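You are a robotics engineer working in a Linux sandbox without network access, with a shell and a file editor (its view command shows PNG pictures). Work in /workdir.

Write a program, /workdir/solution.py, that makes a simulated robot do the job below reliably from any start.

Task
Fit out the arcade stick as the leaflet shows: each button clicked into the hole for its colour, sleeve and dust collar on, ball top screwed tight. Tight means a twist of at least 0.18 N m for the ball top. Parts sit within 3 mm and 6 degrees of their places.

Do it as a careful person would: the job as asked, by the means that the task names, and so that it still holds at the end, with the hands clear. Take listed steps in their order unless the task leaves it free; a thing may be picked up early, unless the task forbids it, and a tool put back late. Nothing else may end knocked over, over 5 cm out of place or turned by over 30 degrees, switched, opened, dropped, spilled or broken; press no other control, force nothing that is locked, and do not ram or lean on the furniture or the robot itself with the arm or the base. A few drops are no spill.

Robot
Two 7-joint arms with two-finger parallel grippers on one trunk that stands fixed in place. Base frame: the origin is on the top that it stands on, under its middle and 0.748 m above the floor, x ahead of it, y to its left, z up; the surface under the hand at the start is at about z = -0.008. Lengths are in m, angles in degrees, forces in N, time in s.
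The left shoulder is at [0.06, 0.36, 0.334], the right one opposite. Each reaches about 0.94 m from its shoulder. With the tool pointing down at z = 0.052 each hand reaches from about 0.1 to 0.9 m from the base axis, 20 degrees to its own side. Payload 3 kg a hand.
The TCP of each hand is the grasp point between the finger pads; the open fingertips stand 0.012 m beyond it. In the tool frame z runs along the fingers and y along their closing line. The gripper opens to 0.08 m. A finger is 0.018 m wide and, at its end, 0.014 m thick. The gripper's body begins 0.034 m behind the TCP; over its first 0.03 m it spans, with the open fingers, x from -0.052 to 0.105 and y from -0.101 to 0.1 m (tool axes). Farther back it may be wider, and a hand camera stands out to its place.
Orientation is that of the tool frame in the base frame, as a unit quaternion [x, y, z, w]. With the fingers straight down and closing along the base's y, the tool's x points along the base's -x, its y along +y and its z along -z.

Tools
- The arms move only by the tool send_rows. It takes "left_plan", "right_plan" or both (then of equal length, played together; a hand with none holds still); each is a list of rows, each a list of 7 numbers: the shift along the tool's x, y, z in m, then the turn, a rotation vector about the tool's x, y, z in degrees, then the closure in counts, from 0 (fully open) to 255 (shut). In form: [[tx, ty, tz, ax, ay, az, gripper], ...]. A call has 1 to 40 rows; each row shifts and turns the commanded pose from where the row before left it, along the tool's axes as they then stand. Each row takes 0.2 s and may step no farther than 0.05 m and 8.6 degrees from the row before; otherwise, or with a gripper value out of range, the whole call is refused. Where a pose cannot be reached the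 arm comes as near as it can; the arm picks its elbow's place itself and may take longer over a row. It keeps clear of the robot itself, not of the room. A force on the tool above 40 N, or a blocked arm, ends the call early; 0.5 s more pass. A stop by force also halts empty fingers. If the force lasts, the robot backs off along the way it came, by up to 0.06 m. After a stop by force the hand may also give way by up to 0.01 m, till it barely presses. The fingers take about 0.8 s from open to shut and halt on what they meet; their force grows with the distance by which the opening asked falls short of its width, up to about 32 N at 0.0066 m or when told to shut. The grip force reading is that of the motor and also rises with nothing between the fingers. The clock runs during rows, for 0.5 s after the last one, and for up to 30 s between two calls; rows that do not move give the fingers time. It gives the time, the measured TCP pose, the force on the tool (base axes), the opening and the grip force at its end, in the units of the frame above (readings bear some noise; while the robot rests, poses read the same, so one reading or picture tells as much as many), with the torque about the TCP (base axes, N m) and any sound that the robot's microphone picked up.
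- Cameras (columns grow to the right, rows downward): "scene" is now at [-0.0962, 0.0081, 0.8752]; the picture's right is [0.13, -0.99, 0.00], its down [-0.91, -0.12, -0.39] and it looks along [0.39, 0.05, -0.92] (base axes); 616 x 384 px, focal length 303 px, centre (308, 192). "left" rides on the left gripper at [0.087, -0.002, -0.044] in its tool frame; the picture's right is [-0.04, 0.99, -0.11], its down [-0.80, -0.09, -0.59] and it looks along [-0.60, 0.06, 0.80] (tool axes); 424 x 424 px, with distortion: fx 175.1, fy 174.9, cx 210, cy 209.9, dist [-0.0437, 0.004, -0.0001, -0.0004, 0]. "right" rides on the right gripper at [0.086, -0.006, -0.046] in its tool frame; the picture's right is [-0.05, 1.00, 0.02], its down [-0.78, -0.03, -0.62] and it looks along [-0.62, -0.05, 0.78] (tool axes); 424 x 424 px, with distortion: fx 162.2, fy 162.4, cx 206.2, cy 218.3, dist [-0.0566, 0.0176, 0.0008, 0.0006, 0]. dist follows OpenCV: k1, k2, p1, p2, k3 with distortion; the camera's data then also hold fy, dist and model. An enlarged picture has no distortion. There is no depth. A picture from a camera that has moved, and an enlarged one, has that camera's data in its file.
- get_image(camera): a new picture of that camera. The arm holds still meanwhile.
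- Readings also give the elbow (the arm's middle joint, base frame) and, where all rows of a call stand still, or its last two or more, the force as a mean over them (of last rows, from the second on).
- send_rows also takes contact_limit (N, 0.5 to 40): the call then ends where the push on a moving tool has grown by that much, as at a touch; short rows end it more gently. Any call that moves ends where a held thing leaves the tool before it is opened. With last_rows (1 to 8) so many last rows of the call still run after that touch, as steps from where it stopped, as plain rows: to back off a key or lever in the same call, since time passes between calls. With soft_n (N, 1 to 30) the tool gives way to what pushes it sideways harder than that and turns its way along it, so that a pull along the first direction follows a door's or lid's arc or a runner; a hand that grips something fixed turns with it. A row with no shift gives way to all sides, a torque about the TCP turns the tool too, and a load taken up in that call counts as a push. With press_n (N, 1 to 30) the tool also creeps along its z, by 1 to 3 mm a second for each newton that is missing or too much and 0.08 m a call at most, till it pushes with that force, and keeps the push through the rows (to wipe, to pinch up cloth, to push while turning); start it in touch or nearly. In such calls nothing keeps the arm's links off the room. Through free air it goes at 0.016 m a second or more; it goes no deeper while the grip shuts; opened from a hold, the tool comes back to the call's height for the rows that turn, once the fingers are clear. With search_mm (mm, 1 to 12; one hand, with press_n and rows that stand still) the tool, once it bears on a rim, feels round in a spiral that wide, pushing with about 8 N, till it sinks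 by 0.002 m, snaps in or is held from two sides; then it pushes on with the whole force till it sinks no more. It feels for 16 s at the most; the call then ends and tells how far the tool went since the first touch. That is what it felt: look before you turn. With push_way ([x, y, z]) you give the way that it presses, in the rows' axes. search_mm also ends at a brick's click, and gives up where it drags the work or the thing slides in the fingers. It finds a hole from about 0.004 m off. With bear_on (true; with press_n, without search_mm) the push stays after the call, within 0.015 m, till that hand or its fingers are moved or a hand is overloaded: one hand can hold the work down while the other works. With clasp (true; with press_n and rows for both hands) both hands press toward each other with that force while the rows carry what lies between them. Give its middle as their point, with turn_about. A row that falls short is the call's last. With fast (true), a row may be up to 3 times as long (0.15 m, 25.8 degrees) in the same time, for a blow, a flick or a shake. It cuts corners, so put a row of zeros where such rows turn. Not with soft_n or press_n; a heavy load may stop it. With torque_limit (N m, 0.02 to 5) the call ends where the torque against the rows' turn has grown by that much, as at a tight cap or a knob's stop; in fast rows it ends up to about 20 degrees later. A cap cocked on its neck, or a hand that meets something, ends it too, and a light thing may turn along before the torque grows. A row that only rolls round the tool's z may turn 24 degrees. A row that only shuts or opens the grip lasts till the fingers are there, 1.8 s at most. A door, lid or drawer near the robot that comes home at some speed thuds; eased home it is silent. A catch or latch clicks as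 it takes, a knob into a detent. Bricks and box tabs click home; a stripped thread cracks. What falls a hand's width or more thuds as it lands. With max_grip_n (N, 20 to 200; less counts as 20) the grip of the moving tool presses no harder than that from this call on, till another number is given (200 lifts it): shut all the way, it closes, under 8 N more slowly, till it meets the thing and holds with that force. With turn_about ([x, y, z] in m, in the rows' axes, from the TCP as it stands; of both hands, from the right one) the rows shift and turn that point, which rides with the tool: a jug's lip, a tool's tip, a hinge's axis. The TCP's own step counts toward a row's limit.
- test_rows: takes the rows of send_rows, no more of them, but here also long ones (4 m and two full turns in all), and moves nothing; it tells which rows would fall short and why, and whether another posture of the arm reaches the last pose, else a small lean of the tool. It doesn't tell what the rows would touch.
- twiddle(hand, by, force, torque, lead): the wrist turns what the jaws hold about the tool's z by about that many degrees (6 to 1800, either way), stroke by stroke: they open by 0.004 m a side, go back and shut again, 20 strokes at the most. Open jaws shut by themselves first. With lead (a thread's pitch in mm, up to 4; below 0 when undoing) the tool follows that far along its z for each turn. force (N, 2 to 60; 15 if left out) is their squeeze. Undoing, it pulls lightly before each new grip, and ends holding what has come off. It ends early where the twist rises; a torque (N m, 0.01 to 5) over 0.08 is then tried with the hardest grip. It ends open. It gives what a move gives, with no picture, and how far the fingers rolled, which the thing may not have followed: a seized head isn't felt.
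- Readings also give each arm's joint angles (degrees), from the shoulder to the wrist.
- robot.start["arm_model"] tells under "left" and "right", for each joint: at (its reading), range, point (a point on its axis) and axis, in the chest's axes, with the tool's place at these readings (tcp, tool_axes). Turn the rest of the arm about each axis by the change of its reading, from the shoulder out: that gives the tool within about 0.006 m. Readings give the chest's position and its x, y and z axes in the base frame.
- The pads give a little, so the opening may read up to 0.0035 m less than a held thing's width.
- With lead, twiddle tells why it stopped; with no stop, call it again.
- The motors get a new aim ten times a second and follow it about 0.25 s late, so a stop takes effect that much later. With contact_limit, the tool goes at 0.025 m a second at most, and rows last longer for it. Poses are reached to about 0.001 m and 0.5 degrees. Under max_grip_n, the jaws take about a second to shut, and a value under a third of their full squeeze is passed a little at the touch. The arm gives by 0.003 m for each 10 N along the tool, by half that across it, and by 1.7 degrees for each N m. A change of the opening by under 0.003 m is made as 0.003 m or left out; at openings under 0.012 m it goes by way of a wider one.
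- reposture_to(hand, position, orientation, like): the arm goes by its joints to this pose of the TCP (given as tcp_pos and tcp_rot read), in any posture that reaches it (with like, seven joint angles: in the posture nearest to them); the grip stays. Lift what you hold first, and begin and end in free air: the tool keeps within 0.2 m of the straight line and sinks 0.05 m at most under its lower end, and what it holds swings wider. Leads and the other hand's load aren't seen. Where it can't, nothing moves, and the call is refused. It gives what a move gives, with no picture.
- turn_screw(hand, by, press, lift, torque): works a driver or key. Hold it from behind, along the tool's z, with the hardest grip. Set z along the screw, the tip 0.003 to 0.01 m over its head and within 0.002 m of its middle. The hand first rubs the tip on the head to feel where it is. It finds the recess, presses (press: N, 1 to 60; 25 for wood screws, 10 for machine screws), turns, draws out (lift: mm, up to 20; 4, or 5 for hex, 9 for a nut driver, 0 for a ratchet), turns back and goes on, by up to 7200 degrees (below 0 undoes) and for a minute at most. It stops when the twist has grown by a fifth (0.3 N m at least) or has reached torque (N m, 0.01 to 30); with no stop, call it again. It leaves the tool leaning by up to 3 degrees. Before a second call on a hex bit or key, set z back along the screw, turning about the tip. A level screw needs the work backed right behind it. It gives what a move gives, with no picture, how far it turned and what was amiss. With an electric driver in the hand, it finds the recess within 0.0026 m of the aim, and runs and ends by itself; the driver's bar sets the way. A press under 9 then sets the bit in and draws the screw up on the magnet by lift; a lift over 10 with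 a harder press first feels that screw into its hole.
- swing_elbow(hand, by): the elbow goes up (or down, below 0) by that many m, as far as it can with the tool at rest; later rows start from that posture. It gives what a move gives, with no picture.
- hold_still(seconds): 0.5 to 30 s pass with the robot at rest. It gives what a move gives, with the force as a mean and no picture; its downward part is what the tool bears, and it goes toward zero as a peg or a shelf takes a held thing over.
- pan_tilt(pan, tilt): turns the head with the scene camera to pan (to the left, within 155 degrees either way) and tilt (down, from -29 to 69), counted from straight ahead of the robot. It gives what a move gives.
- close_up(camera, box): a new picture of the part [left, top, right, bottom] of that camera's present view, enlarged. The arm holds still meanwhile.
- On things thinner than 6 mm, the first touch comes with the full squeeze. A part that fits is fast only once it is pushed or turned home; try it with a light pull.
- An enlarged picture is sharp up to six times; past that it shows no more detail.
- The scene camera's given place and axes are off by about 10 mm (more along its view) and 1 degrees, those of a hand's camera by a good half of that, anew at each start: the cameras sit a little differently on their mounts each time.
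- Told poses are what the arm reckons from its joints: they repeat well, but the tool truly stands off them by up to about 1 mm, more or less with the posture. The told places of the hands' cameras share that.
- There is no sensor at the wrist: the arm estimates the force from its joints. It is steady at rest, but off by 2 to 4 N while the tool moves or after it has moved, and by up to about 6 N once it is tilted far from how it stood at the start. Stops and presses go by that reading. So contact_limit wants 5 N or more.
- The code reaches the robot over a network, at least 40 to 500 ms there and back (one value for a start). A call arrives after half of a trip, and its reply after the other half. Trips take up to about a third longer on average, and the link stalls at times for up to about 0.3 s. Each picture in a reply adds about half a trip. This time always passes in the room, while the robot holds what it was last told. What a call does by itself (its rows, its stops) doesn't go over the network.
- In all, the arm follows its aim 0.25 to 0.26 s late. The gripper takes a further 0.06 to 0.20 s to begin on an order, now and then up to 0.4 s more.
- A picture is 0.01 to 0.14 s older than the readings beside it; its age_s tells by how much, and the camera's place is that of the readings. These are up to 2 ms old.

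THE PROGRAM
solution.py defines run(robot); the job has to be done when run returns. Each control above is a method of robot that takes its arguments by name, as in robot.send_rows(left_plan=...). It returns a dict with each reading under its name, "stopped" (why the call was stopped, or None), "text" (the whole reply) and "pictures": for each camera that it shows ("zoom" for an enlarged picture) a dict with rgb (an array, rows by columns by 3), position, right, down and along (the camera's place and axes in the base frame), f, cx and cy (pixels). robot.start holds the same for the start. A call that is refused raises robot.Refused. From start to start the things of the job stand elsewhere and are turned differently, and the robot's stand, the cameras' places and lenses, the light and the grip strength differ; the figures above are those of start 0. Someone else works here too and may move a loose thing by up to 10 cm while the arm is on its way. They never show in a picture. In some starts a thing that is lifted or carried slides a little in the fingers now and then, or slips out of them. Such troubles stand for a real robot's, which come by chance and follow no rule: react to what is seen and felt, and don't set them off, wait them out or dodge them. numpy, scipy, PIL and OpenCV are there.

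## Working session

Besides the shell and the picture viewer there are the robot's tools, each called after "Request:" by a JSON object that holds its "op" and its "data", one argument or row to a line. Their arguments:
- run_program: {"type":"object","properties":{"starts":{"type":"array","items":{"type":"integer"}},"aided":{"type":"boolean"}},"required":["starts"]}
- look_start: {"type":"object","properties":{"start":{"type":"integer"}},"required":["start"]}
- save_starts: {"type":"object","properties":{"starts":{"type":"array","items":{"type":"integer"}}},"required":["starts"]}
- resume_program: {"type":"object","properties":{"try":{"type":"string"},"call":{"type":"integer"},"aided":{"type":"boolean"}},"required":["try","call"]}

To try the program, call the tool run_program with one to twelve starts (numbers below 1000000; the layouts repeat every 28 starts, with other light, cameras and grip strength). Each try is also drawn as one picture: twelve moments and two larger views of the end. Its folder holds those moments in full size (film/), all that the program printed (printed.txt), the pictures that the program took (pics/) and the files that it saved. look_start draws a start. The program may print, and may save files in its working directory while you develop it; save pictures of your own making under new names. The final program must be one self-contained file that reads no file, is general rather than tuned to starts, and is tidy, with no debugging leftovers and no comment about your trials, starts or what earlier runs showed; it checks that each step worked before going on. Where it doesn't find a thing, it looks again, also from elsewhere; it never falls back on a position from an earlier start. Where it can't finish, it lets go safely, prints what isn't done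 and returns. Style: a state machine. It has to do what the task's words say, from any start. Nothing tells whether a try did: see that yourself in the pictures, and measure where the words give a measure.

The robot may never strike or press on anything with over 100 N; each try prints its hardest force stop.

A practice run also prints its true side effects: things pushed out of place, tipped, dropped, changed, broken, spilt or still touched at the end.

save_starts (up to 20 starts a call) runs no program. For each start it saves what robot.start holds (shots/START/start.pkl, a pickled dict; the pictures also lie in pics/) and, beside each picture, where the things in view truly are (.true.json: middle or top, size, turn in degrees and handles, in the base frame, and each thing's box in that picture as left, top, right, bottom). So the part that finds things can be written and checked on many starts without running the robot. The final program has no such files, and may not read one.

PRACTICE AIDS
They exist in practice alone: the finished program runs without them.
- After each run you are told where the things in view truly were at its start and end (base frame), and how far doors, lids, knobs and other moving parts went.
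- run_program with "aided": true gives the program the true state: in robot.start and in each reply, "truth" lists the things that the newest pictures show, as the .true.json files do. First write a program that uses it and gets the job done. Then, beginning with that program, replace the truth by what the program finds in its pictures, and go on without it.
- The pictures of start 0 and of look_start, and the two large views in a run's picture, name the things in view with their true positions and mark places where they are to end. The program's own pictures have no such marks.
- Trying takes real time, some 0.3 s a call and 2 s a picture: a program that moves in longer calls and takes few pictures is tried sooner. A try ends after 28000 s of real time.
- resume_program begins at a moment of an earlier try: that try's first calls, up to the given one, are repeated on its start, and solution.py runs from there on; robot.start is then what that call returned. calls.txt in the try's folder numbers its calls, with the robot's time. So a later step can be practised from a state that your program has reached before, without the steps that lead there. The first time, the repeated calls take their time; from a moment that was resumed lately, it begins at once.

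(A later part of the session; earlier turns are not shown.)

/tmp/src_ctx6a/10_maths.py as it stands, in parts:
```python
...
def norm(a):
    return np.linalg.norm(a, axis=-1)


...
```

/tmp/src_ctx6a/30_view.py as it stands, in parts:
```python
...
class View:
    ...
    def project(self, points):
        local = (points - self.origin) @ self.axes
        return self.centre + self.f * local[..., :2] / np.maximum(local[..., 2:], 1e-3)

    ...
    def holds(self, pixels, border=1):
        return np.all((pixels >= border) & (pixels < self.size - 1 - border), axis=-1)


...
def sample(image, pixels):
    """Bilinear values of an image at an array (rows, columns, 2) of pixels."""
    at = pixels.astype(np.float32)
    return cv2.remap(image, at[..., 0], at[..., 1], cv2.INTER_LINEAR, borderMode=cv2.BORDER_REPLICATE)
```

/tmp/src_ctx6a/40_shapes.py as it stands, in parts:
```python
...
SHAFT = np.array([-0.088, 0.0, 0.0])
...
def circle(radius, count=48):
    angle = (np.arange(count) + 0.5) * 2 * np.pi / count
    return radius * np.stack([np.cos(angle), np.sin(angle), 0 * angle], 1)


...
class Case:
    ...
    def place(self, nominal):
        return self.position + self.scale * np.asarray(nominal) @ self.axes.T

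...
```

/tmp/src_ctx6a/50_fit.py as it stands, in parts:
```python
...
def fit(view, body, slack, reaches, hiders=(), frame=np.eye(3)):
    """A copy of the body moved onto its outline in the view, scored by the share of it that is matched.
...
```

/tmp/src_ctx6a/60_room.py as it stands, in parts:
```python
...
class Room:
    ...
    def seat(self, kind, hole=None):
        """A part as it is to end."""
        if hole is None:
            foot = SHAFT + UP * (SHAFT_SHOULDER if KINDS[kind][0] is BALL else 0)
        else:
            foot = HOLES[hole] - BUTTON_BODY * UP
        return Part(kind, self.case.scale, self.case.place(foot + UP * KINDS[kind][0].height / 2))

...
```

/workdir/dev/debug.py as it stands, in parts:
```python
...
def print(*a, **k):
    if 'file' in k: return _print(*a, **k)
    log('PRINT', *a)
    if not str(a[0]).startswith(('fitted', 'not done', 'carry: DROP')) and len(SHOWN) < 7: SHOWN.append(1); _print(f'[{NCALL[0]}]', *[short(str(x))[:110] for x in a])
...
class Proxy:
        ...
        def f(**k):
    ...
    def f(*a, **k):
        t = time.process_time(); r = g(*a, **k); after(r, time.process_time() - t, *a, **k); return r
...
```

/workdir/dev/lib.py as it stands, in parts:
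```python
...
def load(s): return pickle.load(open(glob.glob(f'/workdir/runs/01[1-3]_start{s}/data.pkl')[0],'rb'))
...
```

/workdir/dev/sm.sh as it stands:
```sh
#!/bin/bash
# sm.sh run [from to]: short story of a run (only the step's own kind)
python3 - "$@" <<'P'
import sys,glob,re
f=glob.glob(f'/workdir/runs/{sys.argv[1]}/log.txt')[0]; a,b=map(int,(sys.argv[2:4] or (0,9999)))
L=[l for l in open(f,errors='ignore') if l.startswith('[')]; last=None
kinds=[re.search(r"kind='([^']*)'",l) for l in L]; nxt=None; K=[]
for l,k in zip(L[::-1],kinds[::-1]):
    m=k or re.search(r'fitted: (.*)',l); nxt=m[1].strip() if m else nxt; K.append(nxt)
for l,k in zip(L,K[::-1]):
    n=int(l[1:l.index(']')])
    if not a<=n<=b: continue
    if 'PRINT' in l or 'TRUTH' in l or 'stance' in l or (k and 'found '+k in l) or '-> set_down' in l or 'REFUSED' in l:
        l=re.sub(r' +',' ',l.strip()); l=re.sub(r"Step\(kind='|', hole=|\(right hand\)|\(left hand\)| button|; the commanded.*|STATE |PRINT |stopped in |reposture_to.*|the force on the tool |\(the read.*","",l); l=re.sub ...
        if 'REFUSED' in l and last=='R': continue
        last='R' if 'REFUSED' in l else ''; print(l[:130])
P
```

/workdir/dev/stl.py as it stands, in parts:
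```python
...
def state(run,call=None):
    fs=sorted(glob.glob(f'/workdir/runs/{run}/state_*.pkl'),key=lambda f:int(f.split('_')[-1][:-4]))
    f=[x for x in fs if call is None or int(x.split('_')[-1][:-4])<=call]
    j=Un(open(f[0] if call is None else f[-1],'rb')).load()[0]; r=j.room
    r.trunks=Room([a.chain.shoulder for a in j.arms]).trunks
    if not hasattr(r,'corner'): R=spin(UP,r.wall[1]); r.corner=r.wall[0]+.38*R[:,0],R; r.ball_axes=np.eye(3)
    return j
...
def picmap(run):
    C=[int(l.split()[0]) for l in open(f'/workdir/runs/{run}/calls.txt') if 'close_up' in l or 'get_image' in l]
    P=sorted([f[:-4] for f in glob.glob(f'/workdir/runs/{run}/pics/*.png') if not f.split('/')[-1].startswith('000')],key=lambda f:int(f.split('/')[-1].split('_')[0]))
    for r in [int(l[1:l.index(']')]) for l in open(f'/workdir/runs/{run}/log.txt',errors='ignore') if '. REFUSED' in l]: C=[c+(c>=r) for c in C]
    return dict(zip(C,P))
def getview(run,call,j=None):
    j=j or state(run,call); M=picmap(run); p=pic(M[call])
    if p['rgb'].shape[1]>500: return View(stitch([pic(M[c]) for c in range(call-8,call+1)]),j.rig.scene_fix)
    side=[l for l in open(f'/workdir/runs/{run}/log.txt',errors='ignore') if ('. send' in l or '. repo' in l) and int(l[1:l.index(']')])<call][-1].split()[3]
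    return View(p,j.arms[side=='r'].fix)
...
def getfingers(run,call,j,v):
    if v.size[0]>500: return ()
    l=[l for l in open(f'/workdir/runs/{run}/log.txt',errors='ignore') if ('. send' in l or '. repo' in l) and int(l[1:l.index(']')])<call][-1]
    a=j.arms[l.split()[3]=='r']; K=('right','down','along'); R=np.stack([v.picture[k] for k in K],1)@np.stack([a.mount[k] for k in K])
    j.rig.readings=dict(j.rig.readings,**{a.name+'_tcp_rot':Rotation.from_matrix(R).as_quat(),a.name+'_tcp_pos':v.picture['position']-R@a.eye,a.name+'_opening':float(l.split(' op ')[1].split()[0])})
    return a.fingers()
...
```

```bash
cd /workdir/dev && ./sm.sh 035_start13 400 560 | head -70; echo ======; grep -n "sleeve" ../runs/035_start5/log.txt | cut -c1-150 | sed -n 1,200p | grep -v "found sleeve" | tail -20
```

```text
[410] fitted: green
[414] stance sleeveNone) left cost 6.8 pitch -10 yaw -135 [ 37 -160 16 ]
[419] found sleeve [ 37 -162 4.7] tilt 0.0 s 0.99 err [ 0.2 -0.2 0.7] truetilt 0
[427] carry: stopped : the held thing left the tool
[447] found sleeve [ 47 -40 -1.4] tilt 90 s 0.83 err [0.5 0.5 0.6] truetilt 90
[468] found sleeve [ 47 -40 -1.3] tilt 90 s 0.81 err [0.6 0.8 0.7] truetilt 90
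[489] found sleeve [ 47 -40 -1.3] tilt 90 s 0.81 err [0.6 0.7 0.7] truetilt 90
[505] fitted: sleeve
[507] stance collarNone) right cost 6.3 pitch 0 yaw 15 [ 454 -182 8.5]
[511] found collar [ 453 -181 -3. ] tilt 0.0 s 0.86 err [ 0.9 0.2 -0. ] truetilt 0
[520] stance collarNone) right cost 3.7 pitch 0 yaw 20 [202 30 60]
[529] fitted: collar
[530] stance ball topNone) right cost 2.2 pitch 0 yaw 45 [420 52 11 ]
[533] found ball top [420 53 8.4] tilt 0.0 s 1.00 err [0.7 0. 0.4] truetilt 0
[542] stance ball topNone) right cost 1.1 pitch -0 yaw 50 [202 29 96 ]
======
633:[15]   fit best_of sleeve [ 205.7 -203.6    9.9] tilt 90.0 s 0.52 err [-173.3 -223.6    1.9] truetilt 0 moved [8.6 3.5 0. ]
634:[15]   fit best_of sleeve [ 200.1 -208.4    9.9] tilt 90.0 s 0.66 err [-178.9 -228.4    1.9] truetilt 0 moved [-0.1 -0.1 -0. ]
635:[15]   fit best_of sleeve [ 201.  -208.5    9.9] tilt 90.0 s 0.70 err [-178.  -228.5    1.9] truetilt 0 moved [0.1 0.1 0. ]
636:[15]   fit best_of sleeve [ 196.9 -211.4    9.9] tilt 90.0 s 0.73 err [-182.1 -231.4    1.9] truetilt 0 moved [0.1 0.  0. ]
637:[15]   fit best_of sleeve [ 428.  -155.4   15.4] tilt 0.0 s 0.45 err [  49.  -175.4    7.4] truetilt 0 moved [9.2 0.9 0. ]
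638:[15]   fit best_of sleeve [ 428.1 -155.    15.4] tilt 0.0 s 0.49 err [  49.1 -175.     7.4] truetilt 0 moved [ 0.2  0.4 -0. ]
639:[15]   fit best_of sleeve [ 420.1 -154.3    9.9] tilt 90.0 s 0.41 err [  41.1 -174.3    1.9] truetilt 0 moved [-1.9  3.  -0. ]
640:[15]   fit best_of sleeve [ 429.9 -158.3    9.9] tilt 90.0 s 0.54 err [  50.9 -178.3    1.9] truetilt 0 moved [ 7.9 -1.   0. ]
641:[15]   fit best_of sleeve [ 425.3 -155.9    9.9] tilt 90.0 s 0.55 err [  46.3 -175.9    1.9] truetilt 0 moved [3.3 1.3 0. ]
642:[15]   fit best_of sleeve [ 424.2 -161.8    9.9] tilt 90.0 s 0.57 err [  45.2 -181.8    1.9] truetilt 0 moved [ 2.1 -4.5  0. ]
643:[15]   fit best_of sleeve [ 424.5 -159.7    9.9] tilt 90.0 s 0.66 err [  45.5 -179.7    1.9] truetilt 0 moved [ 2.5 -2.5  0. ]
644:[15]   fit best_of sleeve [ 422.4 -160.2    9.9] tilt 90.0 s 0.54 err [  43.4 -180.2    1.9] truetilt 0 moved [ 0.4 -2.9  0. ]
645:[15]   fit best_of sleeve [ 423.2 -160.6    9.9] tilt 90.0 s 0.58 err [  44.2 -180.6    1.9] truetilt 0 moved [ 1.2 -3.3  0. ]
646:[15]   fit best_of sleeve [ 425.9 -153.9    9.9] tilt 90.0 s 0.57 err [  46.9 -173.9    1.9] truetilt 0 moved [3.9 3.3 0. ]
647:[15]   fit best_of sleeve [ 425.8 -155.4    9.9] tilt 90.0 s 0.49 err [  46.8 -175.4    1.9] truetilt 0 moved [3.7 1.9 0. ]
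648:[15]   fit best_of sleeve [ 424.7 -155.7    9.9] tilt 90.0 s 0.54 err [  45.7 -175.7    1.9] truetilt 0 moved [2.7 1.6 0. ]
649:[15]   fit best_of sleeve [ 425.8 -156.6    9.9] tilt 90.0 s 0.52 err [  46.8 -176.6    1.9] truetilt 0 moved [3.7 0.6 0. ]
650:[15]   fit best_of sleeve [ 424.7 -159.8    9.9] tilt 90.0 s 0.66 err [  45.7 -179.8    1.9] truetilt 0 moved [ 2.7 -2.5  0. ]
651:[15]   fit best_of sleeve [ 423.6 -161.4    9.9] tilt 90.0 s 0.55 err [  44.6 -181.4    1.9] truetilt 0 moved [ 1.6 -4.2  0. ]
652:[15]   fit best_of sleeve [ 422.9 -160.3    9.9] tilt 90.0 s 0.62 err [  43.9 -180.3    1.9] truetilt 0 moved [ 0.9 -3.   0. ]
```

```bash
cd /workdir/dev && ./sm.sh 035_start5 0 9999 | grep -n -A14 "stance sleeve" | head -30; cat debug.py
```

```text
41:[377] stance sleeveNone) right cost 3.8 pitch 0 yaw -0 [378 19 17]
42-[381] found sleeve [379 19 7.3] tilt 0.0 s 1.00 err [ 0.8 -0.6 -0.7] truetilt 0
43-[386] grasp: row 7 : the held thing left the tool
44-[400] found sleeve [344 19 7.6] tilt 0.0 s 0.74 err [ 1.1 -1.2 -0.4] truetilt 0
45-[400] fitted: sleeve
46-[401] stance collarNone) right cost 7.9 pitch 10 yaw -0 [ 369 -249 13]
47-[408] found collar [ 369 -248 0.5] tilt 0.0 s 0.93 err [-0.3 -0.6 -0.5] truetilt 0
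48-[412] grasp: the fingers didn't get the collar
49-[429] found collar [ 304 -225 0.8] tilt 0.0 s 0.85 err [-0.3 -1.1 -0.2] truetilt 0
50-[430] stance collarNone) left cost 6.9 pitch 10 yaw -15 [ 304 -225 13]
51-[435] found collar [ 304 -224 0.4] tilt 0.0 s 0.88 err [-0.1 -0.4 -0.6] truetilt 0
52-[444] stance collarNone) left cost 5.0 pitch 10 yaw -30 [252 64 61]
53-[453] fitted: collar
54-[456] stance ball topNone) right cost 2.6 pitch 0 yaw -150 [350 181 13]
55-[461] found ball top [351 182 11] tilt 0.0 s 1.00 err [0.5 0.4 0.3] truetilt 0


# ======== DEV ONLY
import pickle, time, sys, os
np.set_printoptions(precision=1, suppress=True, linewidth=200)
LOG = open('log.txt', 'w'); REC = []; SHOWN = []; TRUTH = []; NCALL = [0]; LIMITS = [1500, 2400]; T0 = time.time()
def log(*a): print(f'[{NCALL[0]}]', *a, file=LOG, flush=True)
_print = print
def print(*a, **k):
    if 'file' in k: return _print(*a, **k)
    log('PRINT', *a)
    if not str(a[0]).startswith(('fitted', 'not done', 'carry: DROP')) and len(SHOWN) < 7: SHOWN.append(1); _print(f'[{NCALL[0]}]', *[short(str(x))[:110] for x in a])
NAMES = {'sleeve': 'shaft sleeve', 'collar': 'dust collar', 'ball top': 'ball top', **{c + ' button': c + ' arcade button' for c in COLOURS}}
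def err(p):
    T = [t for t in TRUTH if t['name'] == NAMES[p.kind]]
    if not T: return ''
    t = min(T, key=lambda t: norm(p.position - t['centre']))
    return f"err {(p.position - t['centre']) * 1e3} truetilt {t['tilt']}"
def desc(p): return f'{p.kind} {p.position * 1e3} tilt {p.tilt:.1f} s {p.score:.2f} {err(p)}'
def short(s):
    import re
    return re.sub(r'\(.*?\)|stopped in |the force on the tool |; the commanded.*', '', s or '')
class Proxy:
    def __init__(s, r): s.r = r; s.start = r.start; s.Refused = r.Refused
    def __getattr__(s, n):
        def f(**k):
            NCALL[0] += 1
            assert NCALL[0] < LIMITS[0] and time.time() - T0 < LIMITS[1], 'DEV LIMIT'
            try: r = getattr(s.r, n)(**k)
            except s.Refused as e:
                log('   . REFUSED', n, {a: np.round(b, 3).tolist() for a, b in k.items() if a in ('position', 'like')}, k.get('hand'), str(e)[:80]); raise
            if r.get('pictures') and 'truth' in r: TRUTH[:] = r['truth']
            ex = [l[:200] for l in r['text'].split('\n') if l and not l.startswith(('t:', 'left_', 'right_', 'chest', 'head', 'every row', 'left joints allow', 'right joints allow', 'stops so far', 'stopped in'))]
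            if n in ('send_rows', 'reposture_to', 'twiddle'):
                h = k.get('hand') or ('left' if 'left_plan' in k else 'right')
                o = {a: b for a, b in k.items() if a in ('contact_limit', 'press_n', 'torque_limit', 'search_mm', 'soft_n')}
                log('   .', n[:4], h[0], len(k.get(h + '_plan', [])), o or '', 't', r['t'], np.array(r[h + '_tcp_pos']) * 1e3, 'F', np.array(r[h + '_contact_force']), 'Mz', r[h + '_moment'][2], 'op', r[h + '_opening'], np.round(r[h + '_joint angles']).astype(int) if n != 'send_rows' else '', short(r['stopped']), ex or '')
            elif n == 'test_rows' and ex: log('   . test', ex)
            return r
        return f
def wrapf(owner, name, after):
    g = owner[name] if isinstance(owner, dict) else getattr(owner, name)
    @functools.wraps(g)
    def f(*a, **k):
        t = time.process_time(); r = g(*a, **k); after(r, time.process_time() - t, *a, **k); return r
    owner.__setitem__(name, f) if isinstance(owner, dict) else setattr(owner, name, f)
class Pk(pickle.Pickler):
    def persistent_id(s, o):
        if isinstance(o, type) and globals().get(o.__name__) is o and o.__name__ != 'Rotation': return o.__name__
        if isinstance(o, Shape): return next(n for n in ('BUTTON', 'SLEEVE', 'COLLAR', 'BALL') if o is globals()[n])
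        if isinstance(o, Proxy): return 'PROXY'
        if isinstance(o, View): return 'NONE'
class Un(pickle.Unpickler):
    def persistent_load(s, n): return globals().get(n)
def st(r, dt, j):
    if r and r.__name__ in ('choose', 'carry', 'screw'): Pk(open(f'state_{NCALL[0]}.pkl', 'wb')).dump((j, r.__name__, NCALL[0]))
    log('STATE ->', r and r.__name__, f'cpu {dt:.1f}')
    if r and r.__name__ in ('approach', 'insert'):
        s = j.stance; log('  stance', j.steps[0], s.arm.name, f'cost {s.cost:.1f} pitch {s.pitch:.0f} yaw {np.degrees(np.arctan2(-s.rotation[0, 1], s.rotation[1, 1])):.0f}', s.low * 1e3)
for n in 'make_way survey calibrate choose approach grasp search carry insert check_seat press catch_thread screw tighten tick_off set_down recover inspect_ball'.split():
    if hasattr(Job, n): wrapf(Job, n, st)
def ff(r, dt, view, body, slack, reaches, hiders=(), frame=None):
    who = sys._getframe(2).f_code.co_name
    if who in ('attempts', '<listcomp>', 'find_case'): return
    if isinstance(r, Part): log('  fit', who, desc(r), 'moved', (r.position - body.position) @ (np.eye(3) if frame is None else frame) * 1e3)
    else: log('  fit', who, f'case s {r.score:.2f} moved', (r.position - body.position) * 1e3, f'{angle_between(r.axes, body.axes):.2f}')
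    REC.append((NCALL[0], who, {k: v for k, v in view.picture.items() if k != 'rgb'}, view.origin, view.axes, {k: copy.copy(v) for k, v in vars(body).items() if k != 'shape'}, r.position, r.axes, hiders, frame, list(TRUTH)))
wrapf(globals(), 'fit', ff)
def fp(r, dt, view, room, area=None, hiders=(), expected=None):
    for p in r:
        log('  found', desc(p))
        if expected and p.kind == expected.kind: REC.append((NCALL[0], 'hover', {k: v for k, v in view.picture.items() if k != 'rgb'}, view.origin, view.axes, {k: v for k, v in vars(p).items() if k != 'shape'}, p.position, p.axes, [*hiders, room.case.rim()], None, list(TRUTH)))
wrapf(globals(), 'find_parts', fp)
def fb(r, dt, v, b, h):
    log('  signs', [(round(float(s), 1), round(np.degrees(np.arccos(-w[2])))) for s, w in r], err(b))
    pickle.dump((v.picture, v.origin, v.axes, b.scale, b.position, b.axes, h, err(b)), open(f'ball_{NCALL[0]}.pkl', 'wb'))
wrapf(globals(), 'signs_of_bore', fb)
wrapf(Job, 'inspect_ball', lambda r, dt, j: log('PRINT inspected', [desc(p) for p in j.room.parts if p.shape is BALL]))
def ad(r, dt, S, c):
    T = [t for t in TRUTH if 'case' in t['name']]
    log('ADJUST', [(n[0], round(float(c.score), 2)) for n, v, c in S], f'rms {r[2] * 1e3:.2f} k {r[1].scale:.4f}', r[1].position * 1e3, T and (T[0]['centre'], T[0]['size'], T[0]['foot_top_z']), 'table %.1f' % (r[1].position[2] * 1e3 - 50 * r[1].scale), {n: (f[:3] * 1e3, np.degrees(f[3:])) for n, f in r[0].items()})
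wrapf(globals(), 'adjust', ad)
def run(robot):
    global PROXY
    PROXY = Proxy(robot)
    if 'STATE' in globals():
        import io, base64, zlib
        j, name, NCALL[0] = Un(io.BytesIO(zlib.decompress(base64.b64decode(STATE)))).load()
        j.make_way = getattr(j, name)
        if 'patch' in globals(): patch(j)
    else: j = Job(PROXY)
    try: j.run()
    finally:
        pickle.dump(REC, open('rec.pkl', 'wb')); _print('left', j.steps and j.steps[0], 'real %.0f s cpu %.0f' % (time.time() - T0, time.process_time()))
```

```bash
cd /workdir/dev && cat src/55_find.py; ls ../runs | tail -30
```

```text
# ---------------------------------------------------------------- finding things

WORK_AREA = np.array([(-0.12, -0.48), (0.85, 0.85)])
SURE = 0.7
CASE_SLACK = (0.003, 0.003, 0.0001, 0, 0, 0.5)

CARD_LEAN = 30.0
CARD_HEIGHT = 0.718
CARD_BALL = (0.2941, 0.1537)
CARD_BUTTONS = [(0.3576, 0.1682), (0.3866, 0.1783), (0.4162, 0.1782), (0.4443, 0.17),
                (0.3539, 0.1365), (0.3829, 0.1467), (0.4125, 0.1466), (0.4409, 0.1382)]


def score(body):
    return body.score


def around(point, radius):
    return np.array([point[:2] - radius, point[:2] + radius])


def looks_at(view, points):
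    """The looks that suit the colour at points: the nearest hue, and "dark" as well if that is faint."""
    rgb = np.median(sample(view.smooth, view.project(points)[None])[0], axis=0)
    return [max(HUES, key=lambda look: likeness(rgb, look))] + ["dark"] * int(np.ptp(rgb) < 0.3 * (rgb.max() + 20))


class Map:
    """A view laid onto a level, one millimetre to the pixel."""

    def __init__(self, view, level, area=WORK_AREA):
        self.view, self.level, self.corner = view, level, area[0]
        x, y = np.meshgrid(*[np.arange(low, high, 0.001) for low, high in area.T])
        pixels = view.project(np.stack([x, y, np.full_like(x, level)], -1))
        self.seen = view.holds(pixels)
        self.rgb = sample(view.smooth, pixels)

    def pixels(self, points):
        return (points[..., :2] - self.corner) * 1000

    def points(self, pixels):
        return np.concatenate([self.corner + pixels / 1000, np.full_like(pixels[..., :1], self.level, float)], -1)

    def blobs(self, look, smallest, largest):
        """Middles of the patches of one look whose area is that of a disc between two diameters (mm)."""
        if look == "dark":
            grey = self.rgb.max(-1) + 4
            around = cv2.morphologyEx(grey, cv2.MORPH_CLOSE, np.ones((largest, largest), np.uint8))
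            masks = [grey < share * around for share in (0.3, 0.5, 0.75)]
        else:
            like = likeness(self.rgb, look)
            masks = [like > least for least in (1.5, 2.0, 1.1, 0.6)]
        middles = []
        for mask in masks:
            mask = cv2.morphologyEx((mask & self.seen).astype(np.uint8), cv2.MORPH_OPEN, np.ones((3, 3), np.uint8))
            _, _, stats, centres = cv2.connectedComponentsWithStats(mask)
            for (_, _, width, height, area), centre in zip(stats[1:], centres[1:]):
                compact = max(width, height) < 3 * np.sqrt(area)
                fresh = all(norm(centre - other) > 5 for other in middles)
                if smallest < np.sqrt(area * 4 / np.pi) < largest and compact and fresh:
                    middles.append(centre)
        return self.points(np.reshape(middles, (-1, 2)))

    def arcs(self, radius):
        """Middles of dark discs of a radius (mm), also where only a part of the rim stands out."""
        slopes = np.stack(np.gradient(np.log(self.rgb.max(-1) + 4))[::-1], -1)
        slopes *= (self.seen / np.maximum(norm(slopes), 0.15))[..., None]
        votes = np.mean([np.roll(slopes @ way > 0.93, -np.rint(radius * way).astype(int), (1, 0))
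                         for way in circle(1, 32)[:, :2].astype(np.float32)], axis=0)
        votes += 0.01 * cv2.blur(votes, (3, 3))
        return self.points(np.argwhere((votes > 0.33) & (votes == cv2.dilate(votes, np.ones((31, 31)))))[:, ::-1])


def find_case(top, fitted, hiders=()):
    """The case, from the pattern of its holes and of the buttons in them; None if it isn't seen."""
    spots = np.concatenate([top.blobs(look, 22, 42) for look in {"dark", *fitted.values()}]) @ [1, 1j, 0]
    holes, cases = HOLES @ [1, 1j, 0], []
    for (a, b), index in itertools.product(itertools.permutations(spots, 2), range(4)):
        turn = (b - a) / (holes[index + 4] - holes[index])
        if not 0.8 < abs(turn) < 1.25:
            continue
        line = turn, a - turn * holes[index]
        for tolerance in (0.009, 0.006):
            misses = np.abs(np.polyval(line, holes)[:, None] - spots)
            hit = misses.min(1) < tolerance
            if hit.sum() >= 4:
                line = np.polyfit(holes[hit], spots[misses.argmin(1)[hit]], 1)
        case = Case(np.array([line[1].real, line[1].imag, top.level]), spin(UP, np.angle(line[0])), abs(line[0]))
        case.fitted = fitted
        if hit.sum() >= 4 and all(norm(case.position - other.position) > 0.004 for _, other in cases):
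            cases.append((hit.sum() - 100 * misses.min(1)[hit].mean(), case))
    cases = [fit(top.view, case, (0.01, 0.01, 0.01, 1, 1, 3), (0.004, 0.003, 0.002, 0.001), hiders)
             for _, case in sorted(cases, key=lambda pair: -pair[0])[:3]]
    return max((case for case in cases if case.score > 0.4), key=score, default=None)


def find_leaflet(top):
    """The colours of the holes in the leaflet's view from above, and the card's foot, axes and width."""
    discs = np.concatenate([top.blobs(colour, 6, 15) for colour in COLOURS])
    pattern = np.array([CARD_BALL, *CARD_BUTTONS])

    def card(x):
        axes = spin(UP, x[2]) @ spin([0, 1, 0], np.radians(CARD_LEAN))
        return np.array([x[0], x[1], top.level]), axes, x[3]

    def printed(x):
        foot, axes, width = card(x)
        return top.view.on_level(top.view.project(foot + width * pattern @ [-axes[:, 1], axes[:, 2]]), top.level)

    for ball, last in itertools.product(top.blobs("purple", 6, 15), discs):
        if norm(last - ball - (0, -0.06, 0)) > 0.03:
            continue
        x = least_squares(lambda x: np.ravel(printed(x)[[0, -1]] - [ball, last]), [ball[0] - 0.07, ball[1] + 0.1, 0, 0.4]).x
        middles = discs[norm(printed(x)[1:, None] - discs).argmin(1)]
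        best = least_squares(lambda x: np.ravel(printed(x) - [ball, *middles]), x)
        if np.abs(best.fun).max() < 0.0025:
            return [looks_at(top.view, middle + circle(0.002))[0] for middle in middles], card(best.x)
    return None


def find_left_edge(top, card):
    """A point and the heading of the top's left edge, the line beyond the leaflet where it turns darker."""
    foot, axes, width = card
    corner = foot + axes[:, 1] * width / 2
    shade = np.log(cv2.blur(top.rgb, (9, 3)) + 4)
    step = shade[:-4] - shade[4:]
    sharp = np.clip(step.mean(-1) - cv2.blur(step.mean(-1), (1, 15)), -0.04, 0.04) * top.seen[4:]
    x, offsets = np.linspace(-0.02, 0.7, 120), np.arange(0.44, 0.84, 0.002)
    lines = []
    for slope in np.arange(-0.2, 0.2, 0.008):
        y = offsets[:, None] + slope * (x - 0.35)
        votes = sample(sharp, top.pixels(np.stack([np.broadcast_to(x, y.shape), y], -1))).mean(1)
        votes[offsets + slope * (corner[0] - 0.35) < corner[1]] = -1
        lines.append((votes.max(), offsets[votes.argmax()], slope))
    _, offset, slope = max(lines)
    return np.array([0.35, offset, top.level]), np.arctan(slope)


def find_corner(top, card):
    """The far left corner of the top and the axes of its edges."""
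    (foot, axes, width), (left, heading) = card, find_left_edge(top, card)
    square, start = spin(UP, heading), foot - axes[:, 1] * width / 2
    ahead, aside = np.arange(0.1, 0.36, 0.002), np.arange(0.06, 0.3, 0.01)
    strip = start + ahead[:, None, None] * square[:, 0] - aside[:, None] * square[:, 1]
    shade = np.median(np.log(sample(top.view.smooth, top.view.project(strip)).mean(-1) + 4), axis=1)
    darker = np.flatnonzero(shade[:-6] - shade[6:] > 0.25)
    far = start + square[:, 0] * (ahead[darker[0] + 6] if len(darker) else 0.16)
    return left + square[:, 0] * dot(far - left, square[:, 0]), square


def find_other_mat(top):
    """Outline (points in the base's x, y) of the green mat that another job lies on, or None."""
    rgb = cv2.blur(top.rgb, (5, 5))
    rgb /= np.percentile(rgb[top.seen][::50], 85, axis=0)
    green = (rgb @ (-1.15, 1, 0) > 0) & (rgb @ (-0.2, 1.2, -1) > 0) & top.seen
    green = cv2.morphologyEx(green.astype(np.uint8), cv2.MORPH_OPEN, np.ones((5, 5), np.uint8))
    patches = cv2.findContours(green, cv2.RETR_EXTERNAL, cv2.CHAIN_APPROX_SIMPLE)[0]
    patches = [patch for patch in patches if cv2.contourArea(patch) > 5000]
    return top.points(cv2.convexHull(np.concatenate(patches))[:, 0])[:, :2] if patches else None


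def resting(kind, scale, view, pixel, level, tilt=0.0, heading=0.0):
    """A part that rests on a level and shows at a pixel."""
    part = Part(kind, scale, np.zeros(3), spin(UP, np.radians(heading)) @ spin([0, 1, 0], np.radians(tilt)))
    part.position = view.on_level(pixel, level + part.depth())
    return part


def recognise(kind, scale, view, pixel, level, hiders, uneven=False):
    """The way of resting on a level that explains the patch at a pixel best; on uneven ground, at any tilt."""
    def best_of(tilts, slack, doubt):
        rough = [fit(view, resting(kind, scale, view, pixel, level, tilt, heading), slack, (0.01, 0.003), hiders)
                 for tilt in tilts for heading in range(0, 360, 24 if tilt % 180 else 360)]
        parts = [fit(view, part, slack, (0.003, 0.002, 0.002, 0.001), hiders) for part in sorted(rough, key=score)[-3:]]
        for part in parts:
            part.score -= doubt + 0.5 * (part.look not in looks_at(view, part.position + circle(0.7 * part.radius)))
        return parts

    found = []
    for way in [([0], (0.01, 0.01, 0.0004, 0, 0, 0), 0),
                (KINDS[kind][0].rests, (0.01, 0.01, 0.0005, 0.5, 0.5, 30), 0.05 + 0.05 * (KINDS[kind][1] == "dark")),
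                (range(25, 160, 26) if uneven else [], (0.01, 0.01, 0.003, 15, 15, 30), 0.1)]:
        found += best_of(*way)
        if max(map(score, found)) > 0.85:
            break
    return max(found, key=score)


def find_parts(view, room, area=WORK_AREA, hiders=(), expected=None):
    """Loose parts on the top and on the case, the surest first."""
    case, plate = room.case, room.case.position[2]
    top, parts = Map(view, room.table + 0.012, area), []
    for kind in [kind for kind, count in room.wanted.items() if count]:
        shape, look = KINDS[kind]
        middles = list(top.blobs(look, int(1100 * shape.radius), int(2400 * shape.radius) + 22))
        if shape is COLLAR:
            middles += [middle for middle in top.arcs(1000 * case.scale * shape.radius)
                        if all(norm(middle - other) > 0.008 for other in middles)]
        for middle in middles + ([expected.position] if expected and expected.kind == kind else []):
            pixel = view.project(middle)
            on_plate = view.on_level(pixel, plate + (0.004 if shape is BUTTON else 0))
            gaps = norm(case.place([*HOLES, SHAFT]) - on_plate)
            ways = []
            if not case.covers(on_plate, -0.012) and room.in_sight(view.origin, middle + 0.01 * UP):
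                ways.append((room.table, [*hiders, case.block() if look == "dark" else case.rim()]))
            taken = gaps if look == "dark" else gaps[[*case.fitted, -1]]
            if case.covers(view.on_level(pixel, plate + shape.height / 2)) and taken.min() > 0.008:
                ways.append((plate, hiders, shape is BUTTON))
            if shape is BUTTON and gaps[:-1].min() < 0.015 and gaps.argmin() not in case.fitted:
                ways.append((plate - case.scale * BUTTON_BODY + UNCLICKED, hiders))
            parts += [recognise(kind, case.scale, view, pixel, *way) for way in ways]
    for part in parts:
        part.score -= 0.3 * room.foreign(part.position)
        part.score -= 0.2 * (not room.in_sight(view.origin, part.position + 0.3 * part.depth() * UP, [room.case_solid()]))
        if part.shape is BALL:
            part.axes = room.ball_axes
    return surest([part for part in parts if part.score > 0.58], room.wanted)


def signs_of_bore(view, ball, hiders):
    """The darkest spot on a ball top and the deepest dent in its outline, each as (clearness, way from its centre)."""
    sight = axes_along(view.origin - ball.position)
    ball = fit(view, Part(ball.kind, ball.scale, ball.position, sight), (0.005, 0.005, 0.005, 0, 0, 0),
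               (0.008, 0.002, 0.001, 0.001), hiders)
    if ball.score < 0.55:
        return []
    centre, count = ball.foot + ball.scale * BALL_CENTRE * ball.axis, np.arange(4000)
    frames = sight @ spin(UP, 2.4 * count) @ spin([0, 1, 0], np.arccos(1 - 0.8 * count / len(count)))
    bore, flat = (likeness(sample(view.smooth, view.project(centre + ring @ frames.swapaxes(1, 2))), "dark")
                  for ring in ball.scale * (np.array([circle(0.0024, 16), circle(0.0045, 16)]) + BALL_CENTRE * UP))
    darkness = np.percentile(bore - flat, 35, axis=1)
    outward = circle(1, 72) @ sight.T
    rim = centre + ball.radius * outward
    millimetre = view.project(rim + 0.001 * outward) - view.project(rim)
    strength, offsets = edge_peaks(view, rim, unit(millimetre), "purple", np.array([-3, 1]) * norm(millimetre).max())
    dents = -offsets[np.arange(len(rim)), strength.argmax(1)] / norm(millimetre) * strength.any(1)
    dents = np.sort([np.roll(dents, shift) for shift in range(-3, 4)], axis=0)[1] - np.median(dents)
    return [(darkness.max() / 0.35, frames[darkness.argmax(), :, 2]), (dents.max() / 0.7, outward[dents.argmax()])]


def surest(parts, wanted, trust=score):
    """The best of the parts that don't overlap, no more of each kind than there are."""
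    kept = []
    for part in sorted(parts, key=trust, reverse=True):
        apart = all(norm((part.position - other.position)[:2]) > 0.85 * (part.radius + other.radius) for other in kept)
        if apart and sum(other.kind == part.kind for other in kept) < wanted[part.kind]:
            kept.append(part)
    return kept
022_start5
022_start6
023_start6
025_start0
025_start1
025_start2
025_start4
026_start4
027_start0
028_start0
028_start4
029_start22
030_start22
031_start22
032_start22
032_start7
033_start22
033_start9
034_start0
034_start10
034_start25
034_start4
035_start1
035_start13
035_start14
035_start15
035_start2
035_start21
035_start23
035_start5
```

```bash
cd /workdir/dev && cat > t_seat.py <<'P'
from stl import *
from multiprocessing import Pool
def meas(view,part,hiders,room):
    seen = fit(view, part, (0.0005, 0.0005, 0.002, 0.5, 0.5, 0), (0.004, 0.002, 0.001), hiders)
    ring=sample(view.smooth,view.project(part.position+circle(.8*part.radius))[None])[0]
    plate=sample(view.smooth,view.project(room.case.place(SHAFT)+circle(.03))[None])[0]
    return seen.score,norm(seen.position-part.position)*1e3,np.median(ring.max(-1))/np.percentile(plate.max(-1),75)
def one(run):
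    out=[]
    R=pickle.load(open(f'/workdir/runs/{run}/rec.pkl','rb'))
    for r in R:
        if r[1]!='is_seated': continue
        call=r[0]; j=state(run,call); v=getview(run,call,j); k=r[5]['kind']
        case=j.room.case
        if k in('sleeve','collar','ball top'):
            sh=r[5]['position']-j.room.seat(k).position; case.position=case.position+sh
            for kk in ('sleeve','collar','ball top'):
                if k=='ball top' and kk!=k or k=='collar' and kk=='sleeve': continue
                out.append((run,call,'scene' if v.size[0]>500 else 'hand',k,kk,*meas(v,j.room.seat(kk),r[8],j.room)))
        elif v.size[0]>500:
            for kk in ('sleeve','collar'): out.append((run,call,'scene','bare',kk,*meas(v,j.room.seat(kk),r[8],j.room)))
    j=state(run); M=picmap(run); first=min(int(f.split('_')[-1][:-4]) for f in glob.glob(f'/workdir/runs/{run}/state_*.pkl'))
    for c in M:
        if 16<c<=first:
            try: v=getview(run,c,j)
            except Exception as e: continue
            if v.size[0]>500 or not v.holds(v.project(j.room.seat('sleeve').position),20): continue
            for kk in ('sleeve','collar'): out.append((run,c,'hand','bare',kk,*meas(v,j.room.seat(kk),getfingers(run,c,j,v),j.room)))
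    return out
if __name__=='__main__':
    runs=[os.path.basename(p) for p in sorted(glob.glob('/workdir/runs/03[45]_*'))]
    O=sum(Pool(2).map(one,runs),[])
    from collections import defaultdict
    D=defaultdict(list)
    for o in O: D[o[2:5]].append(o[5:])
    for k,v in sorted(D.items()):
        v=np.array(v); print(k,len(v),'score',v[:,0].min().round(2),v[:,0].max().round(2),'off',v[:,1].min().round(1),v[:,1].max().round(1),'ratio',v[:,2].min().round(2),v[:,2].max().round(2))
P
OMP_NUM_THREADS=1 python t_seat.py
```

```text
('hand', 'ball top', 'ball top') 12 score 1.0 1.0 off 0.7 1.5 ratio 0.59 1.01
('hand', 'bare', 'collar') 13 score 0.07 0.22 off 0.2 5.2 ratio 0.86 0.99
('hand', 'bare', 'sleeve') 13 score 0.0 0.48 off 0.0 2.1 ratio 0.66 1.02
('hand', 'collar', 'ball top') 12 score 0.13 0.23 off 0.5 7.3 ratio 0.93 1.2
('hand', 'collar', 'collar') 12 score 0.71 0.82 off 0.5 1.2 ratio 0.15 0.32
('hand', 'sleeve', 'ball top') 10 score 0.03 0.31 off 0.4 7.5 ratio 0.73 1.42
('hand', 'sleeve', 'collar') 10 score 0.19 0.35 off 0.3 6.3 ratio 0.75 0.89
('hand', 'sleeve', 'sleeve') 10 score 0.81 0.94 off 0.2 1.3 ratio 0.13 0.31
('scene', 'bare', 'collar') 8 score 0.0 0.31 off 0.0 1.4 ratio 0.94 0.96
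('scene', 'bare', 'sleeve') 8 score 0.0 0.51 off 0.0 2.7 ratio 0.68 0.93
('scene', 'collar', 'ball top') 1 score 0.08 0.08 off 0.8 0.8 ratio 0.97 0.97
('scene', 'collar', 'collar') 1 score 0.17 0.17 off 2.2 2.2 ratio 0.95 0.95
('scene', 'sleeve', 'ball top') 7 score 0.0 0.11 off 0.0 0.7 ratio 0.96 0.98
('scene', 'sleeve', 'collar') 7 score 0.19 0.25 off 0.9 2.2 ratio 0.94 0.98
('scene', 'sleeve', 'sleeve') 7 score 0.31 0.57 off 1.6 2.8 ratio 0.67 0.72
```

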